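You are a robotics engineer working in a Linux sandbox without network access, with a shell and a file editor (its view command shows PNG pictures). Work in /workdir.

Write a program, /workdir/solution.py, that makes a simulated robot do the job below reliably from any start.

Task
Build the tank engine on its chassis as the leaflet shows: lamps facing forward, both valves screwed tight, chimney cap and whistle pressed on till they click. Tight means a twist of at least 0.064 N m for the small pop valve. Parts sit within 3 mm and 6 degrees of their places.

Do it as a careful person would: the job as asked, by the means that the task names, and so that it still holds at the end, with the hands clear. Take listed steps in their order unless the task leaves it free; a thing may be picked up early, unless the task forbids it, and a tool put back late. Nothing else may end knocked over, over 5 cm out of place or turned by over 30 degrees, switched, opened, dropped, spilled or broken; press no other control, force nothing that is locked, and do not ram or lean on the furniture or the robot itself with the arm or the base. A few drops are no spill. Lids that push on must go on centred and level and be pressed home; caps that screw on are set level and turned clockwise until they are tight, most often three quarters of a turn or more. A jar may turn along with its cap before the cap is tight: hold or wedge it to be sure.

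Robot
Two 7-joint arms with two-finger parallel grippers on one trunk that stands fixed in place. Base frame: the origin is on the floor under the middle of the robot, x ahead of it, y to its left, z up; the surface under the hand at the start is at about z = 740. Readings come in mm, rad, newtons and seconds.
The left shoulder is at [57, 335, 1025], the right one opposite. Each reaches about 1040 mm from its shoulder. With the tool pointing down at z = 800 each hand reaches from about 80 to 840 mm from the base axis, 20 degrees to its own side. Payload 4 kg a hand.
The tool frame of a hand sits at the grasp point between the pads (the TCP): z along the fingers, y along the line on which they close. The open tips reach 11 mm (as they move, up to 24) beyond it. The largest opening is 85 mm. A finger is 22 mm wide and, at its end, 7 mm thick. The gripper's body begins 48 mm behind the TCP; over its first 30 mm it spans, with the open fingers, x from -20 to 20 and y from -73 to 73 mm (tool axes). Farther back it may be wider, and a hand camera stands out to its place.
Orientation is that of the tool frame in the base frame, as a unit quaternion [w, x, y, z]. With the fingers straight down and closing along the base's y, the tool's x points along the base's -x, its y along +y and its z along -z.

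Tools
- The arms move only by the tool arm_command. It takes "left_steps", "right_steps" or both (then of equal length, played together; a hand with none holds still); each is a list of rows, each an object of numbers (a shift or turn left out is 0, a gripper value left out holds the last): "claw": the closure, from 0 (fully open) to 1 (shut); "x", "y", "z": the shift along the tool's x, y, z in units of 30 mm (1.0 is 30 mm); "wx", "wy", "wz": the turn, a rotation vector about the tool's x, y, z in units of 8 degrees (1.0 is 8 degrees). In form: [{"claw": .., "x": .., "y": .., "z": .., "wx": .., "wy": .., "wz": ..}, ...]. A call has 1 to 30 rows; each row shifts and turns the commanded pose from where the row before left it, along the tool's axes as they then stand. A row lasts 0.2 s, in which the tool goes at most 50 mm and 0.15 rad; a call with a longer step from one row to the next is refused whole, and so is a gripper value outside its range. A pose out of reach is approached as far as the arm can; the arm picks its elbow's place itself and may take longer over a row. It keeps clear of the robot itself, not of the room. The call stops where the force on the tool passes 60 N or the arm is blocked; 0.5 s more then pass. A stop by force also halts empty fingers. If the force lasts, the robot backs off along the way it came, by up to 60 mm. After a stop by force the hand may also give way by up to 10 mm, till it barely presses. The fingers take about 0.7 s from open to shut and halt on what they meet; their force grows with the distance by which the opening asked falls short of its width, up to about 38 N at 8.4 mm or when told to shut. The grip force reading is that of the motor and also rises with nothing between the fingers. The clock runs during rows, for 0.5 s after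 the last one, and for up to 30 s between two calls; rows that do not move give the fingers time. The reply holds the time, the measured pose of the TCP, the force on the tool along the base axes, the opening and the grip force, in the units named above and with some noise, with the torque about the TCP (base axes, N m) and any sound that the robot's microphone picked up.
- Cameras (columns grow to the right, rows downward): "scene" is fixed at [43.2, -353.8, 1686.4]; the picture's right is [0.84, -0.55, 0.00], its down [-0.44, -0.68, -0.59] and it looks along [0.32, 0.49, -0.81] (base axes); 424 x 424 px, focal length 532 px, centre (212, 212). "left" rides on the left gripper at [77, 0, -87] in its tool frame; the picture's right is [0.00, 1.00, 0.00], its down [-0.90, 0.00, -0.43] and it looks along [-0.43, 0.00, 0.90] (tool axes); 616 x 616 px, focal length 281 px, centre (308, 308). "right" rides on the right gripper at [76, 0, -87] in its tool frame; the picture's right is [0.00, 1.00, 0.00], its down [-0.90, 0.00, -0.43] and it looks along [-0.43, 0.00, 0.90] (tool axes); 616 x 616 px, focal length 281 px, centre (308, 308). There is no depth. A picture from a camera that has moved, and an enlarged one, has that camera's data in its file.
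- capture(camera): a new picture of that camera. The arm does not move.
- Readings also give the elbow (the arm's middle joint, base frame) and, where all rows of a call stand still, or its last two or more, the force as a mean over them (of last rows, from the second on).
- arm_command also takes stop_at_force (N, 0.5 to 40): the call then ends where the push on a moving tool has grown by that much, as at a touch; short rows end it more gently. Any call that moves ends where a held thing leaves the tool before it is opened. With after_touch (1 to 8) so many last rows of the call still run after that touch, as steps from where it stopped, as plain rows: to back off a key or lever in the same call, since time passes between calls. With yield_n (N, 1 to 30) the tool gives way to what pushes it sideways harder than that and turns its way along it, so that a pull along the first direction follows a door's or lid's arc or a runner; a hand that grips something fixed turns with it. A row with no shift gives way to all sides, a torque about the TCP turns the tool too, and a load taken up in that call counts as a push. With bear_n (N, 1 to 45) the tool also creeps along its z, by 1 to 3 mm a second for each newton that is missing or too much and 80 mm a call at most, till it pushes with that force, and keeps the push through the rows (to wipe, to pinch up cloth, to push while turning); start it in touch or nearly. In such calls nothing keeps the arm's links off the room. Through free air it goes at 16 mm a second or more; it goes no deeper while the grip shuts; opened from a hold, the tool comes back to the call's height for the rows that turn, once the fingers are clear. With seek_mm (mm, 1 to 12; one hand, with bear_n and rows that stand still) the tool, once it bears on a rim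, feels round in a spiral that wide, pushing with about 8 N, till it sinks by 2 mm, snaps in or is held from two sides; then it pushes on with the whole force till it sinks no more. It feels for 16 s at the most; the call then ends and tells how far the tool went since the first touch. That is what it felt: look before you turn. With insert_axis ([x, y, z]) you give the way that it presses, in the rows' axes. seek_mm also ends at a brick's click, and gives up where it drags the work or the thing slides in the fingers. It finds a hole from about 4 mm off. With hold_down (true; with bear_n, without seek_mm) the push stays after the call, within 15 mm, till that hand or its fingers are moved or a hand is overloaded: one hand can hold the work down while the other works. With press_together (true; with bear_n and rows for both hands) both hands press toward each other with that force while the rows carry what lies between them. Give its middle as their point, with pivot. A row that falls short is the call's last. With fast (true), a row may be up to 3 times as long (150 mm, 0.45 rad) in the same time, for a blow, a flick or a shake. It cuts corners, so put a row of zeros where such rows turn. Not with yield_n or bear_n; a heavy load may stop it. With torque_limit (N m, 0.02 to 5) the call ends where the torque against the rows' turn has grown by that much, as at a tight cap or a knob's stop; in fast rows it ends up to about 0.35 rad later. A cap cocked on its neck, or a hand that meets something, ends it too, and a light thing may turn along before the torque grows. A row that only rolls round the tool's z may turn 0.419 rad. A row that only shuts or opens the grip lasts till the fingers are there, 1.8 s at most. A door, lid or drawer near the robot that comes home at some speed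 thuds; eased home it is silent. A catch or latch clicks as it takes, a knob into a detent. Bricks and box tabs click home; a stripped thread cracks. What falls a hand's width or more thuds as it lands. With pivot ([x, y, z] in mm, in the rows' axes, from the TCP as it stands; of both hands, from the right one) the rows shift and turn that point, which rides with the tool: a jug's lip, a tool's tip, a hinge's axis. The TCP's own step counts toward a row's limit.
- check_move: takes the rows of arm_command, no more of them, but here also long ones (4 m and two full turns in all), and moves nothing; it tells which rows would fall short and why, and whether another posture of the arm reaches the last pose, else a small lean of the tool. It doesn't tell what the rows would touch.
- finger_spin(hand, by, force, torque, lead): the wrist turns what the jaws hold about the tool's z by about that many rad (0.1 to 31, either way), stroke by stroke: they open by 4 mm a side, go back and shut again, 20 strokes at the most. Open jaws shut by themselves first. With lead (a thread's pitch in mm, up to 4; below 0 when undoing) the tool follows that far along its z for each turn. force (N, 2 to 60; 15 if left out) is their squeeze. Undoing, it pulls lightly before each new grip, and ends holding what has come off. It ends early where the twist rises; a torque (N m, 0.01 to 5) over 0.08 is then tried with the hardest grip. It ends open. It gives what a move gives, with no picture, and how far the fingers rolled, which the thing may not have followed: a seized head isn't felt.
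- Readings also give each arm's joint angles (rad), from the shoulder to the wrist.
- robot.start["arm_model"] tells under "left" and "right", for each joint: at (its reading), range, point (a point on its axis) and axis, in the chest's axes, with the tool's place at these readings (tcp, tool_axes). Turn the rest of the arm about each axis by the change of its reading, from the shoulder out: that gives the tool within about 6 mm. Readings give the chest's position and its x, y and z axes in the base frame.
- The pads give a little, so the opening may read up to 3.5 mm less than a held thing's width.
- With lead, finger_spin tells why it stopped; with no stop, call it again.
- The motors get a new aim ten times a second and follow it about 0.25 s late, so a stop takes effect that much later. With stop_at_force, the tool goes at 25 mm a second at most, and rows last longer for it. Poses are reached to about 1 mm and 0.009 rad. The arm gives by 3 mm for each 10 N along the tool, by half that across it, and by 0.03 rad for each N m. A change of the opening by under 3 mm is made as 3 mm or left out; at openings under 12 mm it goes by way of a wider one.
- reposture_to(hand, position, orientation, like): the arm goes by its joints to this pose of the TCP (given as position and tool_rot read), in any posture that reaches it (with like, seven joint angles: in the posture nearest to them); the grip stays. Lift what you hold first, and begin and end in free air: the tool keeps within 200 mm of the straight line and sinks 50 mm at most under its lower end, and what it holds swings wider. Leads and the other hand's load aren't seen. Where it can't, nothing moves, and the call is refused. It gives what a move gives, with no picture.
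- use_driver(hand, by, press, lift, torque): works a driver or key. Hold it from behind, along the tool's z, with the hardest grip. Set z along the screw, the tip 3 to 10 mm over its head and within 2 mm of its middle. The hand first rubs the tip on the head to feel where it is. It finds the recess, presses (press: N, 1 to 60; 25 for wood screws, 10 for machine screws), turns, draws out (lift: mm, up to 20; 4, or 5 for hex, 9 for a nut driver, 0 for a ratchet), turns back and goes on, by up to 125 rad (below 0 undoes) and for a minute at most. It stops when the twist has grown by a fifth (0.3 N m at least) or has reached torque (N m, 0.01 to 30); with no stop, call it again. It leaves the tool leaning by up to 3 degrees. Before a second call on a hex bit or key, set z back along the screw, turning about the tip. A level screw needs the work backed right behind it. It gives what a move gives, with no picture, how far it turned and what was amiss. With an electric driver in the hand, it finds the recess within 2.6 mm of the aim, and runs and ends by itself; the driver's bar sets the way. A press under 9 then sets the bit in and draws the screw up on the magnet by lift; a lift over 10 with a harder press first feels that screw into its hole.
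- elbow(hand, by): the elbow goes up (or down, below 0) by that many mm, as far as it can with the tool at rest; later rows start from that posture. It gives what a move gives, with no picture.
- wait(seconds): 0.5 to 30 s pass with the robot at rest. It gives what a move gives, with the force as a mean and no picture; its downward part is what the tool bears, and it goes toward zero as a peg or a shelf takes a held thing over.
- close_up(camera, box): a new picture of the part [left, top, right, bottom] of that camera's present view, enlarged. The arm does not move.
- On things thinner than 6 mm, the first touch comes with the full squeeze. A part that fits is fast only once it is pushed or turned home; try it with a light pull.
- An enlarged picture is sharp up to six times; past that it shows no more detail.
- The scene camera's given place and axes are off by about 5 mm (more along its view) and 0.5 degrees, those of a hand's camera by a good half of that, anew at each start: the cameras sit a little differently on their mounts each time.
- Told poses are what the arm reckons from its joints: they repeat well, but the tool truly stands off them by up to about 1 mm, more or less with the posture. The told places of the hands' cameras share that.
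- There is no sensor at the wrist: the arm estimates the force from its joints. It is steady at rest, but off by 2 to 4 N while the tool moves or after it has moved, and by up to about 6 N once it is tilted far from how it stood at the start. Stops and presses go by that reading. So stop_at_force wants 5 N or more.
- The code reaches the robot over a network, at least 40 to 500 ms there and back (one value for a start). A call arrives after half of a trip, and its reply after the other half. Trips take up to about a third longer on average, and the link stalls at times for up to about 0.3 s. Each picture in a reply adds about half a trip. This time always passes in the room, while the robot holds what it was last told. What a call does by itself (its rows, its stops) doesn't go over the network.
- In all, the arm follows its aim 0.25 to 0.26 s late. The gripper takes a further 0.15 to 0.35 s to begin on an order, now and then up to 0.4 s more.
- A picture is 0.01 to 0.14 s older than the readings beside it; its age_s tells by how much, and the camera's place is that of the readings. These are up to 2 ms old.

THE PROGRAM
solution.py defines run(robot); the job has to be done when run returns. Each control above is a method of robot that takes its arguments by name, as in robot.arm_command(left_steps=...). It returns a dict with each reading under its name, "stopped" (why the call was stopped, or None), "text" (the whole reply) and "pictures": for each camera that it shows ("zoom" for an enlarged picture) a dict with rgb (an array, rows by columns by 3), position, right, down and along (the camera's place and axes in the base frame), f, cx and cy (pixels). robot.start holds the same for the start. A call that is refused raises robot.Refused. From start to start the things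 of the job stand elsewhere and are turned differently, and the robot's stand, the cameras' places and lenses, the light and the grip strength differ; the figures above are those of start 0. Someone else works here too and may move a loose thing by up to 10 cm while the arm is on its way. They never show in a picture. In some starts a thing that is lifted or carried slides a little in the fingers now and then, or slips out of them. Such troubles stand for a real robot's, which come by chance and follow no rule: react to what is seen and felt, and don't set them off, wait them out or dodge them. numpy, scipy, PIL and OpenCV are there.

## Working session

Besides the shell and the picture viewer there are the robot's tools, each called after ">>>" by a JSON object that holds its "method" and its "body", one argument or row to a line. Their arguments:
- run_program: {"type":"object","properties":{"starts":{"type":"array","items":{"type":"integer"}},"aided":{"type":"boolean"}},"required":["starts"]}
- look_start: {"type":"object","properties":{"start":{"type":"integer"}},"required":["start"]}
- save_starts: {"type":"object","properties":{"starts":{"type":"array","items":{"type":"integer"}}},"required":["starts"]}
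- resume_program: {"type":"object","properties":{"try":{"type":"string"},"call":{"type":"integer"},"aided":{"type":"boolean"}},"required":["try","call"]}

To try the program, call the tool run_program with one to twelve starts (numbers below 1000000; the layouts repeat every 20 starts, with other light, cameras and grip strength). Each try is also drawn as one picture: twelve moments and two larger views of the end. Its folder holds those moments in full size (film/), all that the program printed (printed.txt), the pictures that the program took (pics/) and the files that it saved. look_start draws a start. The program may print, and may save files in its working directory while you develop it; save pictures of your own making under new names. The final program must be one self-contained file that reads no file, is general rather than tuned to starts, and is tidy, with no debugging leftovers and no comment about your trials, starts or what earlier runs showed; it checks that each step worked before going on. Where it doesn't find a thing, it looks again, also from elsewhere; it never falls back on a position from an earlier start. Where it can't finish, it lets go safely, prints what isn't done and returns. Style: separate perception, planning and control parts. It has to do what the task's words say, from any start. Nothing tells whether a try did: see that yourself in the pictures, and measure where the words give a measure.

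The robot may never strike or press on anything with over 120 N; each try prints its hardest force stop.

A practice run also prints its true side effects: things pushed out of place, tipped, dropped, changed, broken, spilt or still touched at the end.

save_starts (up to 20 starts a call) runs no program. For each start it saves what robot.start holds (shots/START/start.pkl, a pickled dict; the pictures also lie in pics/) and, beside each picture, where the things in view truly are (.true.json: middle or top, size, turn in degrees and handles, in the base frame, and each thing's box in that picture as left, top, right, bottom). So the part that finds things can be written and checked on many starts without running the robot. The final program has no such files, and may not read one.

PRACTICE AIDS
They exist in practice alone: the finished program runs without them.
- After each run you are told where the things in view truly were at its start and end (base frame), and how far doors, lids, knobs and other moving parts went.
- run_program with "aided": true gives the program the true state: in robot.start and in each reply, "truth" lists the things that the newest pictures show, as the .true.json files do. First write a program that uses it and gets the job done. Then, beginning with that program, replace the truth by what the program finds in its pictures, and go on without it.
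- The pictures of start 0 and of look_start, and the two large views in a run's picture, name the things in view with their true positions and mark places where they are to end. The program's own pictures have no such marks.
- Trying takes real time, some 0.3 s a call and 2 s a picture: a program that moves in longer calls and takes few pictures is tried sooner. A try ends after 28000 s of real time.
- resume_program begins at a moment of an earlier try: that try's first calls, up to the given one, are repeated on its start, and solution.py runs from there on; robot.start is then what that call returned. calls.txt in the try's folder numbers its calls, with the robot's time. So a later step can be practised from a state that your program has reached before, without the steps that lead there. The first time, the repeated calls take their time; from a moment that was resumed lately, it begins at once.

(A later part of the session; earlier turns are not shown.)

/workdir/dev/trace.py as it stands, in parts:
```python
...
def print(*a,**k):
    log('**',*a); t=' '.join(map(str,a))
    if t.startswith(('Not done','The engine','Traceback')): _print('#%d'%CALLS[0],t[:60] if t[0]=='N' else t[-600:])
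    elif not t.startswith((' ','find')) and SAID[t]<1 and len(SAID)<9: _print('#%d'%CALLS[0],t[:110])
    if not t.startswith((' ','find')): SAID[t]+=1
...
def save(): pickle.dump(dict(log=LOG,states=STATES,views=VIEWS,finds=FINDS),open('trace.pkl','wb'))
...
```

View /workdir/runs/044_start1014/film.png

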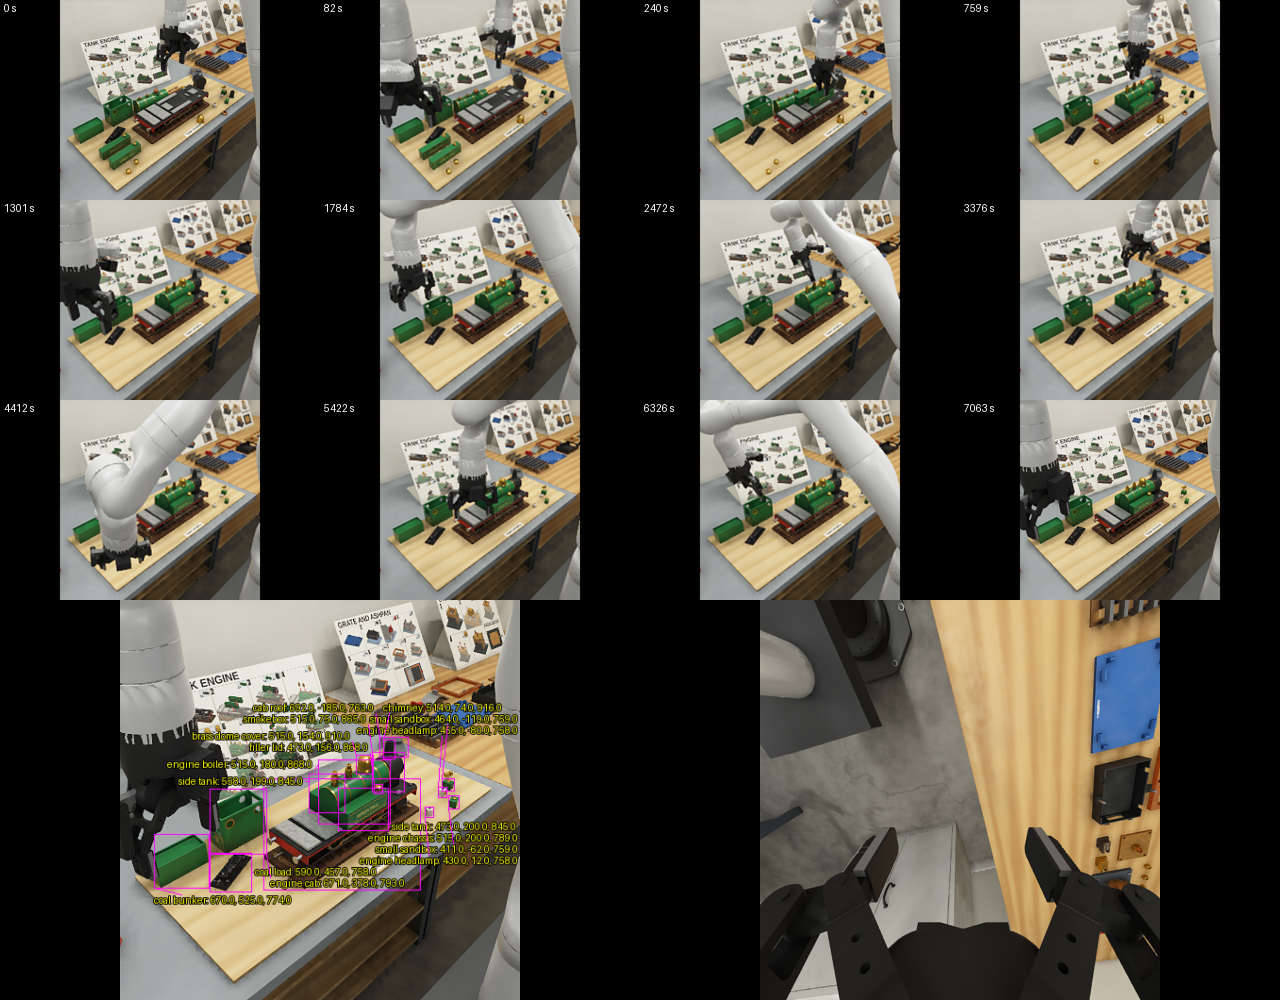

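View /workdir/view/a.png

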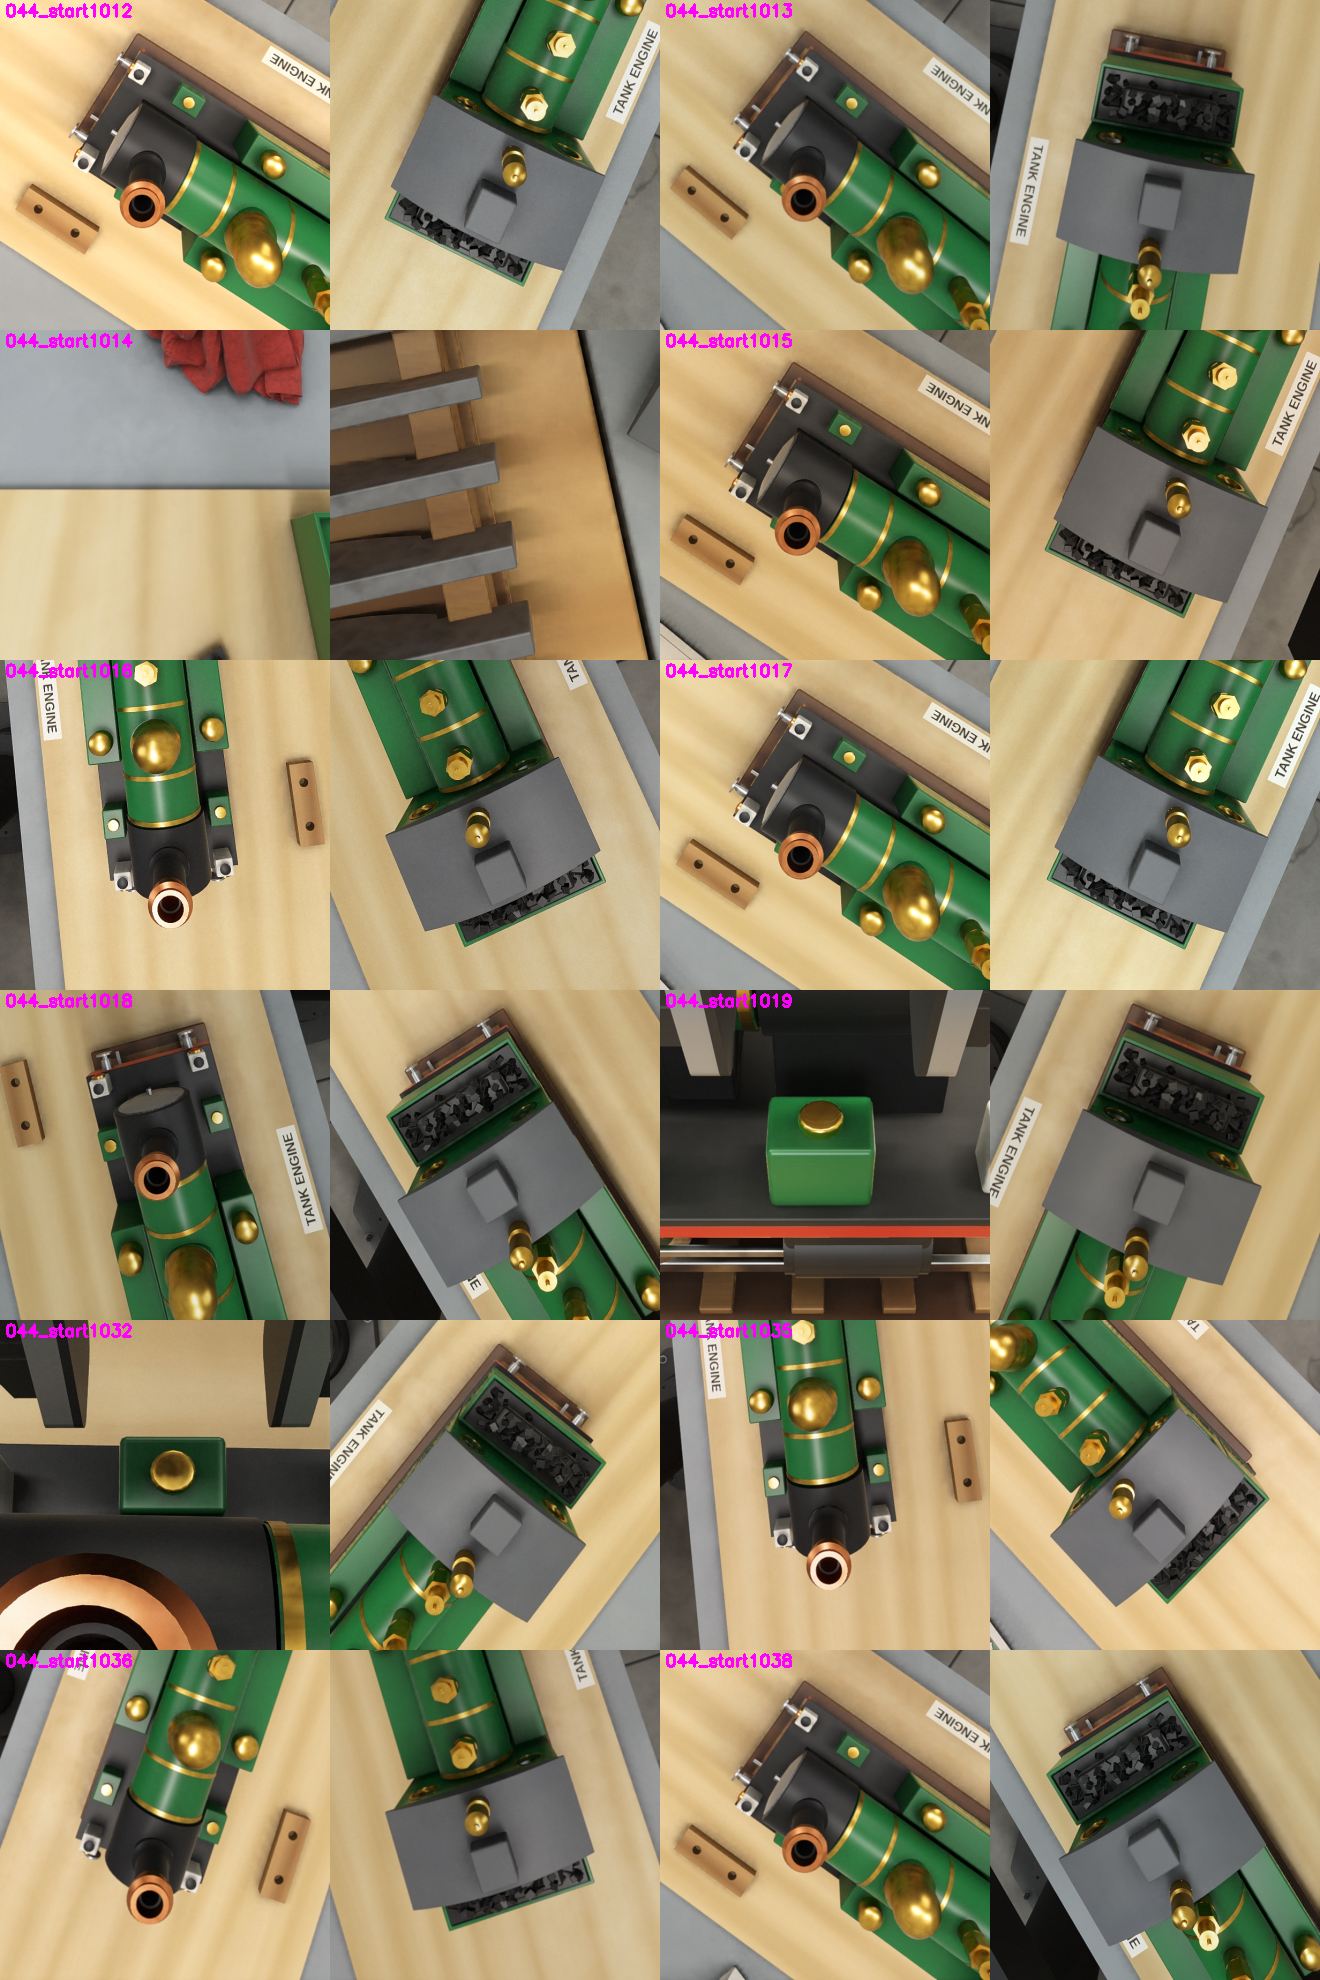

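```bash
cd /workdir && (timeout 500 python dev/endmeasure.py 12=515,200,-90 16=465,250,-90 18=415,200,-90 044_start1012 044_start1013 044_start1015 044_start1016 044_start1017 044_start1018 044_start1019 044_start1032 044_start1035 044_start1036 044_start1038 > /tmp/endm044.txt 2>&1 &) ; ls src; wc -l src/*; head -5 runs/044_start1014/calls.txt | cut -c1-300; grep -n -i "thud\|left the\|slip\|click" runs/044_start1014/calls.txt | cut -c1-260 | head -20
```

```text
a_geometry.py
b_kit.py
c1_edges.py
c2_search.py
d_planning.py
e_control.py
f_job.py
   206 src/a_geometry.py
   221 src/b_kit.py
   171 src/c1_edges.py
   456 src/c2_search.py
   653 src/d_planning.py
   380 src/e_control.py
   530 src/f_job.py
  2617 total
1 0.2 s check_move
2 3.8 s arm_command
3 4.0 s check_move
4 7.2 s arm_command
5 7.3 s capture
```

```bash
cd /workdir && grep -n "^class \|^def \|^    def " solution.py | sed -n 95,260p
```

```text
1004:def find_things(scene, views, wanted, zone, tumbled=False, bar=0.78):
1034:def fit_sheet(kind, T, views, others):
1038:def find_sheet(kind, views, others, near, span):
1071:def arm_shape(side, tools):
1085:def strain(side, tools):
1097:class Chain:
1100:    def __init__(self, model, chest):
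1105:    def tools(self, angles):
1115:def way_by_joints(chain, start, end, heights, points, random):
1130:def tool_pose(position, yaw, lean=0.0):
1135:def viewpoint(spot, heading, slant, distance):
1140:def blend(start, end, fractions, long_way=False):
1152:def hand_planes(inner, outer):
1162:def hand_mesh(inner, outer):
1167:def hand_corners(width):
1174:def clearance(points, tool, inner, outer):
1186:def cloud(bodies, centre, overhangs=True):
1205:class Scene:
1208:    def __init__(self):
1213:    def bodies(self, *without):
1216:    def known(self, *without):
1219:    def loose(self, kind):
1222:    def missing(self):
1226:    def open_seats(self, kind):
1229:    def seat_under(self, thing):
1234:    def note(self, found):
1244:    def settle(self):
1250:    def put(self, thing, seat):
1256:    def seated_on(self, thing):
1259:    def lose(self, thing):
1265:    def shift(self, thing, T):
1271:    def holder(self, name):
1275:    def place_of(self, seat):
1278:    def inset(self, points):
1285:    def ground(self, points):
1288:    def rim(self):
1293:    def heights(self, *without, margin=0):
1296:    def terrain(self):
1300:    def wary_heights(self, *without):
1310:class HeightMap:
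1314:    def __init__(self, scene, bodies, margin, clutter=80):
1327:    def spots(self):
1330:    def index(self, points):
1334:    def at(self, points):
1337:    def lift_for(self, points, tools, room):
1343:def hand_points(gap):
1347:def levels_over(path, heights, points):
1355:def route(side, start, end, roll, heights, points):
1381:def grips(kind):
1412:def spins(kind, step=15):
1417:def nearest_match(kind, T, place):
1424:def close(T, other, shift_limit, turn_limit):
1429:def is_at(kind, T, place, shift_limit=3.0, turn_limit=5.0):
1433:def opening(width, play=PLAY):
1440:class Site:
1443:    def __init__(self, scene, thing, T, ignored=()):
1450:    def others(self):
1456:    def own(self):
1459:    def strain(self, side, tools):
1466:    def floor_costs(self, side):
1483:    def blind(self, tool):
1492:    def headroom(self, tool, width):
1497:    def best_hold(self, grip, width, floor, limit=np.inf):
1516:    def fits(self, grip, width):
1524:def lower_bounds(source, target, side):
1528:def best_move(source, target, limit, budget=1200):
1547:class Floor:
1550:    def __init__(self, scene, thing):
1559:    def best_spots(self, T, count):
1570:    def sites(self, R, count):
1581:def stopovers(scene, thing):
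1587:def move_toward(scene, seat, things, limit):
1607:def turns_left(kind, up):
1613:def teetering(kind, R):
1621:def righting_move(scene, thing):
1643:def gap_between(first, second):
1648:def clearing_move(scene, things):
1660:def next_move(scene, seat):
1666:    def righting(parts):
1676:def ways_out(site, skin):
1691:def best_push(scene, thing):
1720:class Setback(Exception):
1723:    def __init__(self, message, spot=None):
1728:class OutOfReach(Setback):
1732:def raised(T, height):
1736:def paced(start, legs, speed=ROW_SHIFT):
1755:def rows_for(start, poses):
1764:class Link:
1767:    def __init__(self, robot):
1770:    def call(self, control, **arguments):
1781:class Load:
1791:class Arm:
1794:    def __init__(self, link, side):
1804:    def reading(self, name):
1808:    def tool(self):
1813:    def gap(self):
1817:    def roll(self):
1821:    def parked(self):
1825:    def at_ease(self):
1830:    def twisted(self):
1835:    def outline(self, gap=None):
1842:    def send(self, poses, gap=None, **options):
1859:    def move(self, *legs, gap=None):
1875:    def lower(self, depth, speed=2.0, slack=0.0, trim=np.zeros(6)):
1890:    def sink(self, goal, onward=0.0, slack=0.0):
1903:    def nudge(self, way):
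1910:    def bear(self, force):
1918:    def spin(self, angle, torque, lead):
1924:    def set_gap(self, gap):
1927:    def take_posture(self, angles):
1939:    def reaches(self, poses):
1944:    def look(self, points=None, margin=12.0):
1961:class Rig:
1964:    def __init__(self, robot, scene):
1968:    def heights(self, arm, margin):
1971:    def above(self, arm, tool, least=0.0, gap=None):
1975:    def easiest(self, tools):
1983:    def take_up(self, tools, gap):
1992:    def withdraw(self, arm):
1995:    def claim(self, arm):
2003:    def park(self, arm):
2011:    def unwind(self, arm):
2029:    def reach(self, arm, goal, gap=None):
2039:    def travel(self, arm, goal, gap=None):
2067:    def beyond_reach(self, arm, tools):
2078:    def prepare(self, arm, *tools):
2099:def corners_of(thing):
2103:class Scout:
2106:    def __init__(self, rig):
2112:    def view(self, spot, half, distance=300.0, slant=0.0, headings=range(0, 360, 30)):
2119:    def circle(self, spot, half, distance):
2125:    def close_views(self, thing):
2128:    def sweep(self, zone, slant):
2135:    def overview(self, spots):
2140:    def find_bench(self):
2167:    def find_leaflet(self, views):
2175:    def calibrate(self, arm, first):
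2195:    def search(self, views, zone, tumbled):
2209:    def survey(self, needed):
2219:    def doubt(self, views):
2237:    def recheck(self, spot):
2241:    def examine(self, thing):
2250:    def confirm(self, thing, views, again=False):
2268:    def gauge(self, arm, view):
2296:    def seen_place(self, seat, views):
2306:    def line_up(self, arm, seat):
2317:    def measure(self, thing, views, place):
2326:    def astray(self, thing, evidence):
2334:    def audit(self, thing, evidence):
2343:    def verify(self, arm, thing):
2346:    def inspect(self):
2352:class Builder:
2355:    def __init__(self, robot):
2361:    def approach(self, arm, thing, tool, gap):
2375:    def take(self, arm, move):
2392:    def dislodge(self, things):
2406:    def release(self, arm, play):
2411:    def set_down(self, arm, target, play):
2426:    def insert(self, arm, seat, goal, stride):
2455:    def put(self, arm, seat, move):
2474:    def over(self, thing, height, gap):
2483:    def sight(self, arm, thing):
2491:    def tighten(self, thing):
2521:    def press(self, thing):
2535:    def advance(self, seat):
2557:    def put_back(self):
```

```bash
cd /workdir && sed -n 2099,2240p solution.py; echo ...; sed -n 2352,2617p solution.py
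```

```text
def corners_of(thing):
    return apply(thing.pose, thing.kind.mesh.corners)


class Scout:
    """Takes the cameras round and keeps the scene up to date."""

    def __init__(self, rig):
        self.rig, self.scene = rig, rig.scene
        self.rounds = 0
        self.followed = Counter()       # how many leads to each kind have been looked at closely
        self.unsure = []        # spots that need a new look

    def view(self, spot, half, distance=300.0, slant=0.0, headings=range(0, 360, 30)):
        """A view of what is within `half` of the spot, from the easiest heading, as a list of one, or of none if no arm gets there."""
        tools = np.array([viewpoint(spot, heading, slant, distance) for heading in headings])
        tools[:, 2, 3] += self.scene.heights(margin=2).lift_for(hand_points(FULL_GAP), tools, 20)
        arm = self.rig.take_up(tools, FULL_GAP)
        return [arm.look(half and spot + rectangle(half, half, 0, half), 0)] if arm else []

    def circle(self, spot, half, distance):
        """Views of a spot from three sides, other ones each time."""
        self.rounds += 1
        return [view for k in range(3) for view in
                self.view(spot, half, distance, -22, 43 * self.rounds + 120 * k + np.array([0, -20, 20, -40, 40]))]

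    def close_views(self, thing):
        return self.circle(thing.middle, thing.kind.mesh.radius + 35, 185 + 1.3 * thing.kind.mesh.radius)

    def sweep(self, zone, slant):
        """Views that cover a zone (x0, y0, x1, y1) and overlap by half."""
        xs, ys = (np.linspace(low + 100, high - 100, math.ceil((high - low - 200) / step) + 1)
                  for low, high, step in zip(zone[:2], zone[2:], (195, 135)))
        return [view for k, y in enumerate(ys) for x in xs[::(-1) ** k]
                for view in self.view(np.array([x, y, BOARD_TOP]), 140, slant=slant)]

    def overview(self, spots):
        """Wide views from high over these spots."""
        headings = (60, 90, 120, 240, 270, 300)
        return [view for spot in spots for view in self.view(np.array([*spot, TABLE_TOP]), None, 430, headings=headings)]

    def find_bench(self):
        """Finds the board and the chassis on it, calibrates the cameras on that, and finds the leaflet."""
        scene, views = self.scene, []
        scene.things, scene.board, scene.chassis = [], None, None
        for spots in ([(450, 450), (450, 200), (450, -50)], [(350, -300), (560, 50), (560, 350), (350, 600)]):
            views += self.overview(spots)
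            scene.board = Thing(BOARD, find_sheet(BOARD, views, (), (480, 120), (200, 330)).pose)
            centre = scene.board.pose[:2, 3]
            find_things(scene, views, [CHASSIS], np.concatenate([centre - (100, 220), centre + (100, 220)]), bar=0.65)
            if scene.things:
                break
            scene.board = None
        else:
            raise Setback('the chassis was not found')
        scene.chassis = scene.things[0]
        self.find_leaflet(views)
        for k, arm in enumerate(sorted(self.rig.arms.values(), key=lambda arm: arm.parked)):
            self.calibrate(arm, k == 0)
            for view in views:
                if view.tints is arm.camera.tints:
                    view.set_mount(arm.mount)
        scene.board.pose = fit_sheet(BOARD, scene.board.pose, views, scene.bodies()).pose
        for ahead, aside in [(0, ()), (50, (-150, 150)), (100, (300, 0, -300))]:
            views += self.overview(centre + (ahead, y) for y in aside)
            if self.find_leaflet(views):
                break

    def find_leaflet(self, views):
        """Looks for the leaflet behind the board, where the hands have to keep clear of it, and tells whether it is there."""
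        scene = self.scene
        found = find_sheet(CARD, views, [scene.chassis.body], scene.board.pose[:2, 3] + (240, 0), (77, 220))
        if found.support > 0.3:
            scene.things = [scene.chassis, Thing(CARD, found.pose)]
        return found.support > 0.3

    def calibrate(self, arm, first):
        """Finds how the camera sits on the hand from four views of the chassis. The second arm adopts the first one's frame."""
        chassis, views, front = self.scene.chassis, [], (110, 0, FOOTPLATE)
        spot = apply(chassis.pose, front)
        tools = np.array([tool_pose(spot + Z * 75, yaw) for yaw in range(0, 360, 10)])
        rolls = arm_shape(arm.side, tools)[2]
        self.rig.claim(arm)
        for k, roll in enumerate(np.copysign(1, arm.roll) * np.array([135, 45, -45, -135])):
            with contextlib.suppress(OutOfReach):
                self.rig.travel(arm, raised(tools[np.argmin(abs(rolls - roll))], 70 * (k % 2)), FULL_GAP)
                views.append(arm.look(spot + rectangle(70, 70, 0, 70), 0))
        if len(views) > 1:
            level = shift(*chassis.pose[:2, 3], BOARD_TOP) @ turn(Z, yaw_of(chassis.pose))
            known = looseness(level, (6, 6, 0.4), (0.15, 0.15, 2))
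            seen = fit(CHASSIS.mesh, level, views, known, (), (9, 7, 5, 3, 2, 1.2), mount=np.eye(4)).pose
            if first:
                chassis.pose = seen
            offset = apply(chassis.pose, front) - apply(seen, front)
            arm.offset, arm.aim, arm.mount = arm.offset + offset, shift(*offset) @ arm.aim, views[0].mount

    def search(self, views, zone, tumbled):
        """Looks in the views for what is missing, and follows the leads with close views."""
        scene, followed = self.scene, []
        scene.settle()
        self.doubt(views)
        for lead in find_things(scene, views, scene.missing(), zone, tumbled):
            kind, spot = lead.thing.kind, lead.thing.middle
            before = [np.linalg.norm(other.middle - spot) for other in followed if other.kind is kind]
            if kind in scene.missing() and len(before) < 3 and min(before, default=np.inf) > 25:
                followed.append(lead.thing)
                bar = max(0.72 - 0.03 * self.followed[kind], 0.62)
                find_things(scene, self.close_views(lead.thing), [kind], square(spot, 20 + kind.mesh.radius), tumbled, bar)
                self.followed[kind] += 1

    def survey(self, needed):
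        """Sweeps the board, then again from other sides and further out, until none of the needed kinds is missing."""
        scene = self.scene
        for margin, slant in [(28, 0), (28, -20), (120, 12)]:
            half = BOARD.mesh.high[:2] + margin
            zone = np.concatenate([scene.board.pose[:2, 3] - half, scene.board.pose[:2, 3] + half])
            self.search(self.sweep(zone, slant), zone, slant != 0 or any(thing.lost for thing in scene.things))
            if not set(needed) & set(scene.missing()):
                break

    def doubt(self, views):
        """Marks as lost the things that the views should show but do not, and the parts that have left their seats.

        A part that sits right vouches for the one under it, which it may hide.
        """
        scene = self.scene
        evidence = [Evidence(view, scene.known()) for view in views]
        for thing in sorted(scene.known(scene.board), key=lambda thing: -thing.pose[2, 3]):
            inside = [item for item in evidence if item.view.within(item.view.project(thing.middle)[0], 15)]
            if thing.seat:
                if not scene.seated_on(thing):
                    self.audit(thing, inside)
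            elif inside and thing.kind is not CARD and not thing.lost:
                known = looseness(thing.pose, 1.2, 1.5, pivot=thing.middle)
                found = fit(thing.kind.mesh, thing.pose, [item.view for item in inside], known, scene.bodies(thing), (2.5, 1.5))
                if found.shown > 60 and presence(thing.kind, found, inside) < (0.8 if 35 < thing.kind.mesh.radius < 150 else 0.58):
                    scene.lose(thing)

    def recheck(self, spot):
        """Looks round a spot and finds anew whatever is no longer where it was."""
        self.search(self.circle(np.array([*spot[:2], BOARD_TOP + 20]), 160, 330), square(spot, 150), True)

...
class Builder:
    """Works through the leaflet."""

    def __init__(self, robot):
        self.scene = Scene()
        self.rig = Rig(robot, self.scene)
        self.scout = Scout(self.rig)
        self.calibrated = self.surveyed = self.inspected = False

    def approach(self, arm, thing, tool, gap):
        """Looks at a loose part from just above and lowers the fingers to a pose by it. Gives its pose, the planned way round."""
        planned, name = thing.pose, thing.kind.name
        self.rig.travel(arm, self.rig.above(arm, tool, 45, gap), gap)
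        self.scout.confirm(thing, [arm.look(corners_of(thing), 20)])
        if not is_at(thing.kind, thing.pose, planned, 4, 7):
            raise Setback(f'the {name} lies otherwise than it seemed')
        seen = nearest_match(thing.kind, planned, thing.pose)
        goal = seen @ inverse(planned) @ tool
        if arm.sink(goal) and arm.tool[2, 3] > goal[2, 3] + 1.5:
            self.scene.refused.append((arm.side, goal))
            raise Setback(f'the fingers met something on their way to the {name}', thing.middle)
        return seen

    def take(self, arm, move):
        """Lowers the fingers round a loose part, makes sure that it is still there, and grips it."""
        thing, name = move.thing, move.thing.kind.name
        grip, gap = inverse(thing.pose) @ move.take.tool, opening(move.width, move.take.play)
        planned = self.approach(arm, thing, move.take.tool, gap)
        self.scout.confirm(thing, [arm.look(corners_of(thing), 20)], again=True)
        if not is_at(thing.kind, thing.pose, planned, 3, 5):
            raise Setback(f'the {name} has moved', thing.middle)
        offset = difference(inverse(arm.tool) @ nearest_match(thing.kind, planned, thing.pose) @ grip, np.eye(4))
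        arm.set_gap(move.width - SQUEEZE)
        if not -5.5 < arm.gap - move.width < 2.5:
            arm.set_gap(gap)
            self.scene.refused.append((arm.side, planned @ grip))
            raise Setback(f'the fingers did not close on the {name}', thing.middle)
        held = nudged(np.eye(4), offset * [1, 0, 1, 0, 1, 0]) @ inverse(grip)
        arm.load = Load(thing, held, held, move.width, thing.pose)

    def dislodge(self, things):
        """Pushes one of these parts, for which no grip is free, out of its tight spot. Either way it is to be looked at anew."""
        push = max(filter(None, (best_push(self.scene, thing) for thing in things)), key=lambda push: push.worth, default=None)
        if not push:
            things[0].fallen, self.scene.refused = True, []
            raise Setback(f'no grip is free for the {things[0].kind.name}', things[0].middle)
        arm, thing = self.rig.arms[push.side], push.thing
        self.rig.prepare(arm, push.start)
        self.approach(arm, thing, push.start, 0)
        thing.pose, self.scene.refused = shift(*arm.nudge(push.way)) @ thing.pose, []
        self.scene.lose(thing)
        self.scout.unsure.append(thing.middle)
        self.rig.withdraw(arm)

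    def release(self, arm, play):
        load, arm.load = arm.load, None
        arm.set_gap(opening(load.width, play))
        self.rig.withdraw(arm)

    def set_down(self, arm, target, play):
        """Lowers the held part at a free place until it touches, and lets go."""
        thing = arm.load.thing
        self.rig.reach(arm, self.rig.above(arm, target @ inverse(arm.load.pose), 15))
        thing.pose = arm.tool @ arm.load.pose
        self.scout.gauge(arm, arm.look(corners_of(thing)))
        goal = nearest_match(thing.kind, thing.pose, target) @ inverse(arm.load.pose)
        arm.sink(raised(goal, 4), 9, 7)
        thing.pose = arm.tool @ arm.load.pose
        thing.fallen |= overturned(thing.kind, arm.load.source)
        self.release(arm, play)
        if levelled(thing.kind, thing.pose, self.scene, 10) is None:
            self.scene.lose(thing)
            self.scout.unsure.append(thing.middle)

    def insert(self, arm, seat, goal, stride):
        """Lowers the held part into its seat and tells whether it has gone in: nearly home, or well below the rim as that was felt.

        Where it meets the rim, it tries a stride nearer and farther as the camera sees it, which is where the eye errs most.
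        It goes on that way as long as it gets deeper.
        """
        allowed = seat.depth - 1.7 if seat.joint == 'screw' else min(max(3.5, seat.drop + 1.2), seat.depth - 2)
        slack, plunge = 5 + (seat.depth + 2 if seat.joint == 'screw' else allowed), seat.depth - allowed + 1.3
        away, gap = unit(goal[:3, :3] @ (20 * Z - CAMERA_SPOT) * [1, 1, 0]), arm.gap
        if seat.berth:
            arm.sink(shift(*seat.berth * self.scene.chassis.pose[:3, 0]) @ raised(goal, seat.depth + 9))
        steps, shorts = [0.0], {}
        while steps:
            step = steps.pop()
            arm.sink(shift(*step * away + Z * (seat.depth + 3)) @ goal, seat.depth + 8, slack)
            short = arm.tool[2, 3] - goal[2, 3]
            if short < allowed:
                return True
            if short > seat.depth + 4 or abs(arm.gap - gap) > 1:
                break
            if not shorts:
                steps += [side * math.copysign(stride, short - seat.depth + 0.5) for side in (1, -1)]
            elif short < min(shorts.values()) - 1.2:
                steps.append(step + math.copysign(1.2, step))
            shorts[step], allowed = short, max(allowed, short - plunge)
            steps += [earlier for earlier in shorts if shorts[earlier] < allowed][:1]
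            arm.move([raised(arm.aim, seat.depth + 13 - short)])
        return False

    def put(self, arm, seat, move):
        """Lines the held part up with its seat, lowers it until it is felt to be in, and lets go."""
        rig, thing, goal = self.rig, arm.load.thing, move.leave.tool
        for stride in (1.2, 2.4, 1.6):
            for _ in range(3):
                rig.reach(arm, rig.above(arm, goal, seat.depth + HOVER))
                planned, goal = goal, self.scout.line_up(arm, seat)
                if clearance(move.target.others, raised(goal, seat.drop), move.width, opening(move.width, move.leave.play)) < -1.5:
                    raise Setback(f'the {thing.kind.name} has shifted in the fingers')
                if close(goal, planned, 5, 4):
                    break
            if self.insert(arm, seat, goal, stride):
                self.scene.put(thing, seat)
                self.release(arm, move.leave.play)
                return self.scout.verify(arm, thing)
        thing.fallen = True
        self.scene.refused.append((arm.side, goal))
        raise Setback(f'the {seat.name} does not go into its place', goal[:3, 3])

    def over(self, thing, height, gap):
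        """Brings a hand over a part on the engine, its fingers across the engine and their tips so high over the seat."""
        place = self.scene.place_of(thing.seat)
        spot, yaw = place[:3, 3] + Z * (height + finger_tip(gap)), yaw_of(self.scene.chassis.pose)
        arm = self.rig.take_up([tool_pose(spot, yaw + angle) for angle in (0, 180)], gap)
        if not arm:
            raise Setback(f'no arm gets to the {thing.seat.name}')
        return arm

    def sight(self, arm, thing):
        """The pose of a part on the engine that is under the hand."""
        found = self.scout.measure(thing, [arm.look(corners_of(thing), 15)], thing.pose)
        if found.support < 0.35:
            self.scene.lose(thing)
            raise Setback(f'the {thing.kind.name} is not on its seat', thing.middle)
        return found.pose

    def tighten(self, thing):
        """Spins a valve down onto its seat, then turns it with the hardest grip until it stays behind the hand."""
        arm, floor = self.over(thing, 55, opening(VALVE_FLATS, 5)), self.scene.place_of(thing.seat)[2, 3]
        thing.pose = self.sight(arm, thing)
        height = floor + 13.5 + finger_tip(VALVE_FLATS)
        if arm.sink(tool_pose([*thing.pose[:2, 3], height], yaw_of(arm.aim @ DOWN))):
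            raise Setback('the fingers met something on their way to the valve', thing.middle)
        for _ in range(5):
            seated = arm.spin(31, SNUG, 1.0)
            grip = tool_pose([*thing.pose[:2, 3], height], yaw_of(arm.aim @ DOWN))
            arm.move([grip @ turn(Z, angle) for angle in np.linspace(0, np.clip(arm.roll, -120, 0) - arm.roll, 4)])
            thing.pose = self.sight(arm, thing)
            if seated and thing.pose[2, 3] < floor + 2.2:
                break
        else:
            self.scene.lose(thing)
            raise Setback('the valve does not go down', thing.middle)
        yaw = yaw_of(arm.aim @ DOWN)
        arm.move([tool_pose([*thing.pose[:2, 3], height], yaw + (yaw_of(thing.pose) - yaw) % 60 - 30)])
        arm.set_gap(VALVE_FLATS - SQUEEZE)
        lags = []
        while len(lags) < 16 and not thing.fast:
            thing.pose = self.sight(arm, thing)
            lags.append(yaw_of(thing.pose) - yaw_of(arm.tool @ DOWN))
            thing.fast = (lags[-1] - lags[0] + 30) % 60 - 30 > 2.5
            if not thing.fast:
                arm.send([arm.aim @ turn(Z, 3.5)])
        arm.set_gap(opening(VALVE_FLATS, 5))
        self.rig.withdraw(arm)

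    def press(self, thing):
        """Presses a part home with the shut fingertips."""
        crown, link = CROWNS[thing.kind], self.rig.link
        arm = self.over(thing, crown + 48, 45)
        thing.pose = self.sight(arm, thing)
        arm.set_gap(0)
        home, clicks = self.scene.place_of(thing.seat)[2, 3] + crown + finger_tip(0), link.clicks
        arm.sink(pose(arm.aim[:3, :3], [*thing.pose[:2, 3], home + 8]), 13, 10)
        short = arm.bear(CLICK_FORCE) - home
        thing.presses += abs(short) < 2.8
        thing.fast = abs(short) < 2.8 and (link.clicks > clicks or thing.presses > 1)
        arm.set_gap(45)
        self.scout.verify(arm, thing)

    def advance(self, seat):
        """Takes one step toward having a part fast on this seat."""
        scene, rig, self.inspected = self.scene, self.rig, False
        if scene.holder(seat.name):
            return (self.tighten if seat.joint == 'screw' else self.press)(scene.holder(seat.name))
        if scene.chassis.lost or not scene.loose(seat.kind):
            return self.scout.survey([CHASSIS, seat.kind])
        for thing in scene.loose(seat.kind):
            if thing.fallen:
                self.scout.examine(thing)
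        move = next_move(scene, seat)
        if not move:
            return self.dislodge(scene.loose(seat.kind))
        arm = rig.arms[move.side]
        rig.prepare(arm, move.take.tool, move.leave.tool)
        stopover = move.leave.tool @ inverse(move.take.tool) @ move.thing.pose
        self.take(arm, move)
        if np.allclose(move.target.pose, raised(scene.place_of(seat), seat.drop)):
            return self.put(arm, seat, move)
        move.thing.stopovers += 1
        self.set_down(arm, stopover, move.leave.play)

    def put_back(self):
        for arm in self.rig.arms.values():
            if arm.load:
                self.set_down(arm, arm.load.source, PLAY)

    def undone(self):
        return [seat for seat in LEAFLET if not (self.scene.holder(seat.name) and self.scene.holder(seat.name).fast)]

    def step(self):
        """Does what is due next."""
        scout = self.scout
        self.put_back()
        if not self.calibrated:
            scout.find_bench()
            self.calibrated = True
        elif not self.surveyed:
            self.surveyed = True
            scout.survey(LOOSE_KINDS)
        elif scout.unsure:
            scout.recheck(scout.unsure.pop())
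        elif self.undone():
            self.advance(self.undone()[0])
        else:
            scout.inspect()
            self.inspected = True

    def build(self):
        """Goes on until the engine is built and looked over, or until one stage has used up its tries."""
        tries = Counter()
        while self.undone() or not self.inspected:
            stage = self.undone()[0].name if self.undone() else 'last look'
            tries[stage] += 1
            if tries[stage] > (STAGE_TRIES if self.calibrated else 4):
                break
            try:
                self.step()
            except Setback as setback:
                print(f'{stage}: {setback}')
                self.scout.unsure += [] if setback.spot is None else [setback.spot]
            except Exception as error:      # a step that fails in an unforeseen way is tried anew like any other
                print(f'{stage}: {error!r}')

    def leave(self):
        """Sets down anything still held, where it came from or else on what is under it, and takes the hands away."""
        with contextlib.suppress(Setback):
            self.put_back()
        for arm in self.rig.arms.values():
            with contextlib.suppress(Setback):
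                if arm.load and arm.lower(arm.tool[2, 3] - TABLE_TOP, 5):
                    self.release(arm, PLAY)
                self.rig.park(arm)


def run(robot):
    builder = Builder(robot)
    try:
        builder.build()
    finally:
        builder.leave()
    undone = ', '.join(seat.name for seat in builder.undone())
    print(f'Not done: {undone}.' if undone else 'The engine is built.')
```

```bash
cd /workdir && python - <<'E'
import re
L=open('runs/044_start1014/calls.txt').read().splitlines()
print(len(L))
print('\n'.join(l[:80] for l in L if 950<float(l.split()[1])<1090))
E
ls runs/044_start1014/pics | grep png | sort -n | awk -F_ '$1>150 && $1<260' | tr '\n' ' '; cat /tmp/endm044.txt
```

```text
4448
490 950.5 s arm_command
491 950.6 s close_up
492 951.0 s check_move
493 953.0 s arm_command
494 953.1 s close_up
495 953.5 s check_move
496 955.3 s arm_command
497 955.4 s close_up
498 955.8 s check_move
499 957.6 s arm_command
500 957.7 s close_up
501 982.1 s check_move
502 985.8 s arm_command
503 986.0 s close_up
504 986.3 s check_move
505 988.3 s arm_command
506 988.5 s close_up
507 988.8 s check_move
508 990.6 s arm_command
509 990.7 s close_up
510 991.0 s check_move
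511 992.8 s arm_command
512 993.0 s close_up
513 993.2 s check_move
514 995.1 s arm_command
515 995.9 s arm_command
516 996.0 s close_up
517 996.3 s check_move
518 998.9 s arm_command
519 999.0 s close_up
520 999.4 s check_move
521 1001.9 s arm_command
522 1002.1 s close_up
523 1002.4 s check_move
524 1004.2 s arm_command
525 1004.3 s close_up
526 1004.7 s check_move
527 1006.3 s arm_command
528 1006.4 s close_up
529 1006.7 s check_move
530 1009.3 s arm_command
531 1009.4 s close_up
532 1009.7 s check_move
533 1011.5 s arm_command
534 1011.6 s close_up
535 1011.9 s check_move
536 1014.7 s arm_command
537 1014.8 s close_up
538 1044.5 s check_move
539 1048.8 s arm_command
540 1048.9 s close_up
541 1049.2 s check_move
542 1052.5 s arm_command
543 1053.7 s arm_command
544 1053.8 s close_up
545 1054.1 s check_move
546 1060.3 s arm_command
547 1060.5 s close_up
548 1065.1 s check_move
549 1069.8 s arm_command
550 1070.0 s close_up
551 1070.3 s check_move
552 1075.4 s arm_command
553 1075.6 s check_move
554 1079.2 s arm_command
555 1079.3 s close_up
556 1079.6 s check_move
557 1083.8 s arm_command
558 1084.0 s close_up
559 1084.3 s check_move
560 1086.5 s arm_command
561 1086.6 s close_up
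562 1086.9 s check_move
563 1089.0 s arm_command
564 1089.1 s close_up
565 1089.4 s check_move
153_zoom.png 158_zoom.png 162_zoom.png 171_zoom.png 177_zoom.png 182_zoom.png 187_zoom.png 195_zoom.png 204_zoom.png 209_zoom.png 214_zoom.png 225_zoom.png 232_zoom.png 238_zoom.png 242_zoom.png 251_zoom.png start1012 6 roof xy 0.2 z +0.2 tilt 0.2 s0.60 | rear xy 0.5 z +0.2 tilt 0.8 s0.53 | front xy 0.5 z +0.0 tilt 0.6 s0.53 | chimney xy 0.2 z -0.2 tilt 0.4 s0.75 | whistle xy 0.2 z +0.1 tilt 0.7 s0.50
```

```bash
cd /workdir && grep -n "STAGE_TRIES" solution.py; python - <<'E'
import glob,os,json
from PIL import Image,ImageDraw
L={int(l.split()[0]):(float(l.split()[1]),l.split()[3]) for l in open('runs/044_start1014/calls.txt').read().splitlines()}
fs=sorted(glob.glob('runs/044_start1014/pics/*.png'),key=lambda f:int(os.path.basename(f).split('_')[0]))
sel=[f for f in fs if 395<int(os.path.basename(f).split('_')[0])<475]
print(len(sel))
print(' '.join('%d:%s@%.0f'%(k,L[k][1][:5],L[k][0]) for k in range(395,475)))
W=220
im=Image.new('RGB',(W*6,W*((len(sel)+5)//6)))
for i,f in enumerate(sel):
    a=Image.open(f).convert('RGB').resize((W,W)); ImageDraw.Draw(a).text((3,3),os.path.basename(f),fill=(255,0,255)); im.paste(a,(i%6*W,i//6*W))
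im.save('view/b.png')
E
```

```text
2096:STAGE_TRIES = 24
2589:            if tries[stage] > (STAGE_TRIES if self.calibrated else 4):
13
395:arm_c@814 396:arm_c@818 397:arm_c@819 398:arm_c@820 399:close@820 400:check@821 401:arm_c@825 402:check@825 403:check@825 404:check@825 405:arm_c@829 406:close@829 407:arm_c@830 408:arm_c@832 409:arm_c@834 410:arm_c@835 411:close@835 412:arm_c@836 413:check@837 414:arm_c@840 415:close@840 416:arm_c@842 417:arm_c@843 418:arm_c@844 419:arm_c@845 420:arm_c@848 421:arm_c@849 422:arm_c@850 423:close@850 424:check@852 425:check@852 426:check@852 427:arm_c@856 428:arm_c@860 429:close@860 430:arm_c@861 431:arm_c@863 432:arm_c@864 433:arm_c@865 434:close@865 435:arm_c@867 436:check@867 437:arm_c@869 438:check@869 439:arm_c@870 440:arm_c@876 441:close@876 442:check@876 443:arm_c@881 444:close@881 445:check@881 446:arm_c@883 447:close@884 448:check@893 449:arm_c@897 450:arm_c@899 451:close@899 452:check@900 453:arm_c@902 454:close@902 455:check@902 456:arm_c@906 457:check@906 458:arm_c@911 459:arm_c@913 460:close@913 461:check@916 462:arm_c@918 463:close@918 464:check@918 465:arm_c@923 466:check@923 467:arm_c@927 468:close@927 469:check@928 470:arm_c@929 471:close@929 472:check@930 473:arm_c@932 474:close@932
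```

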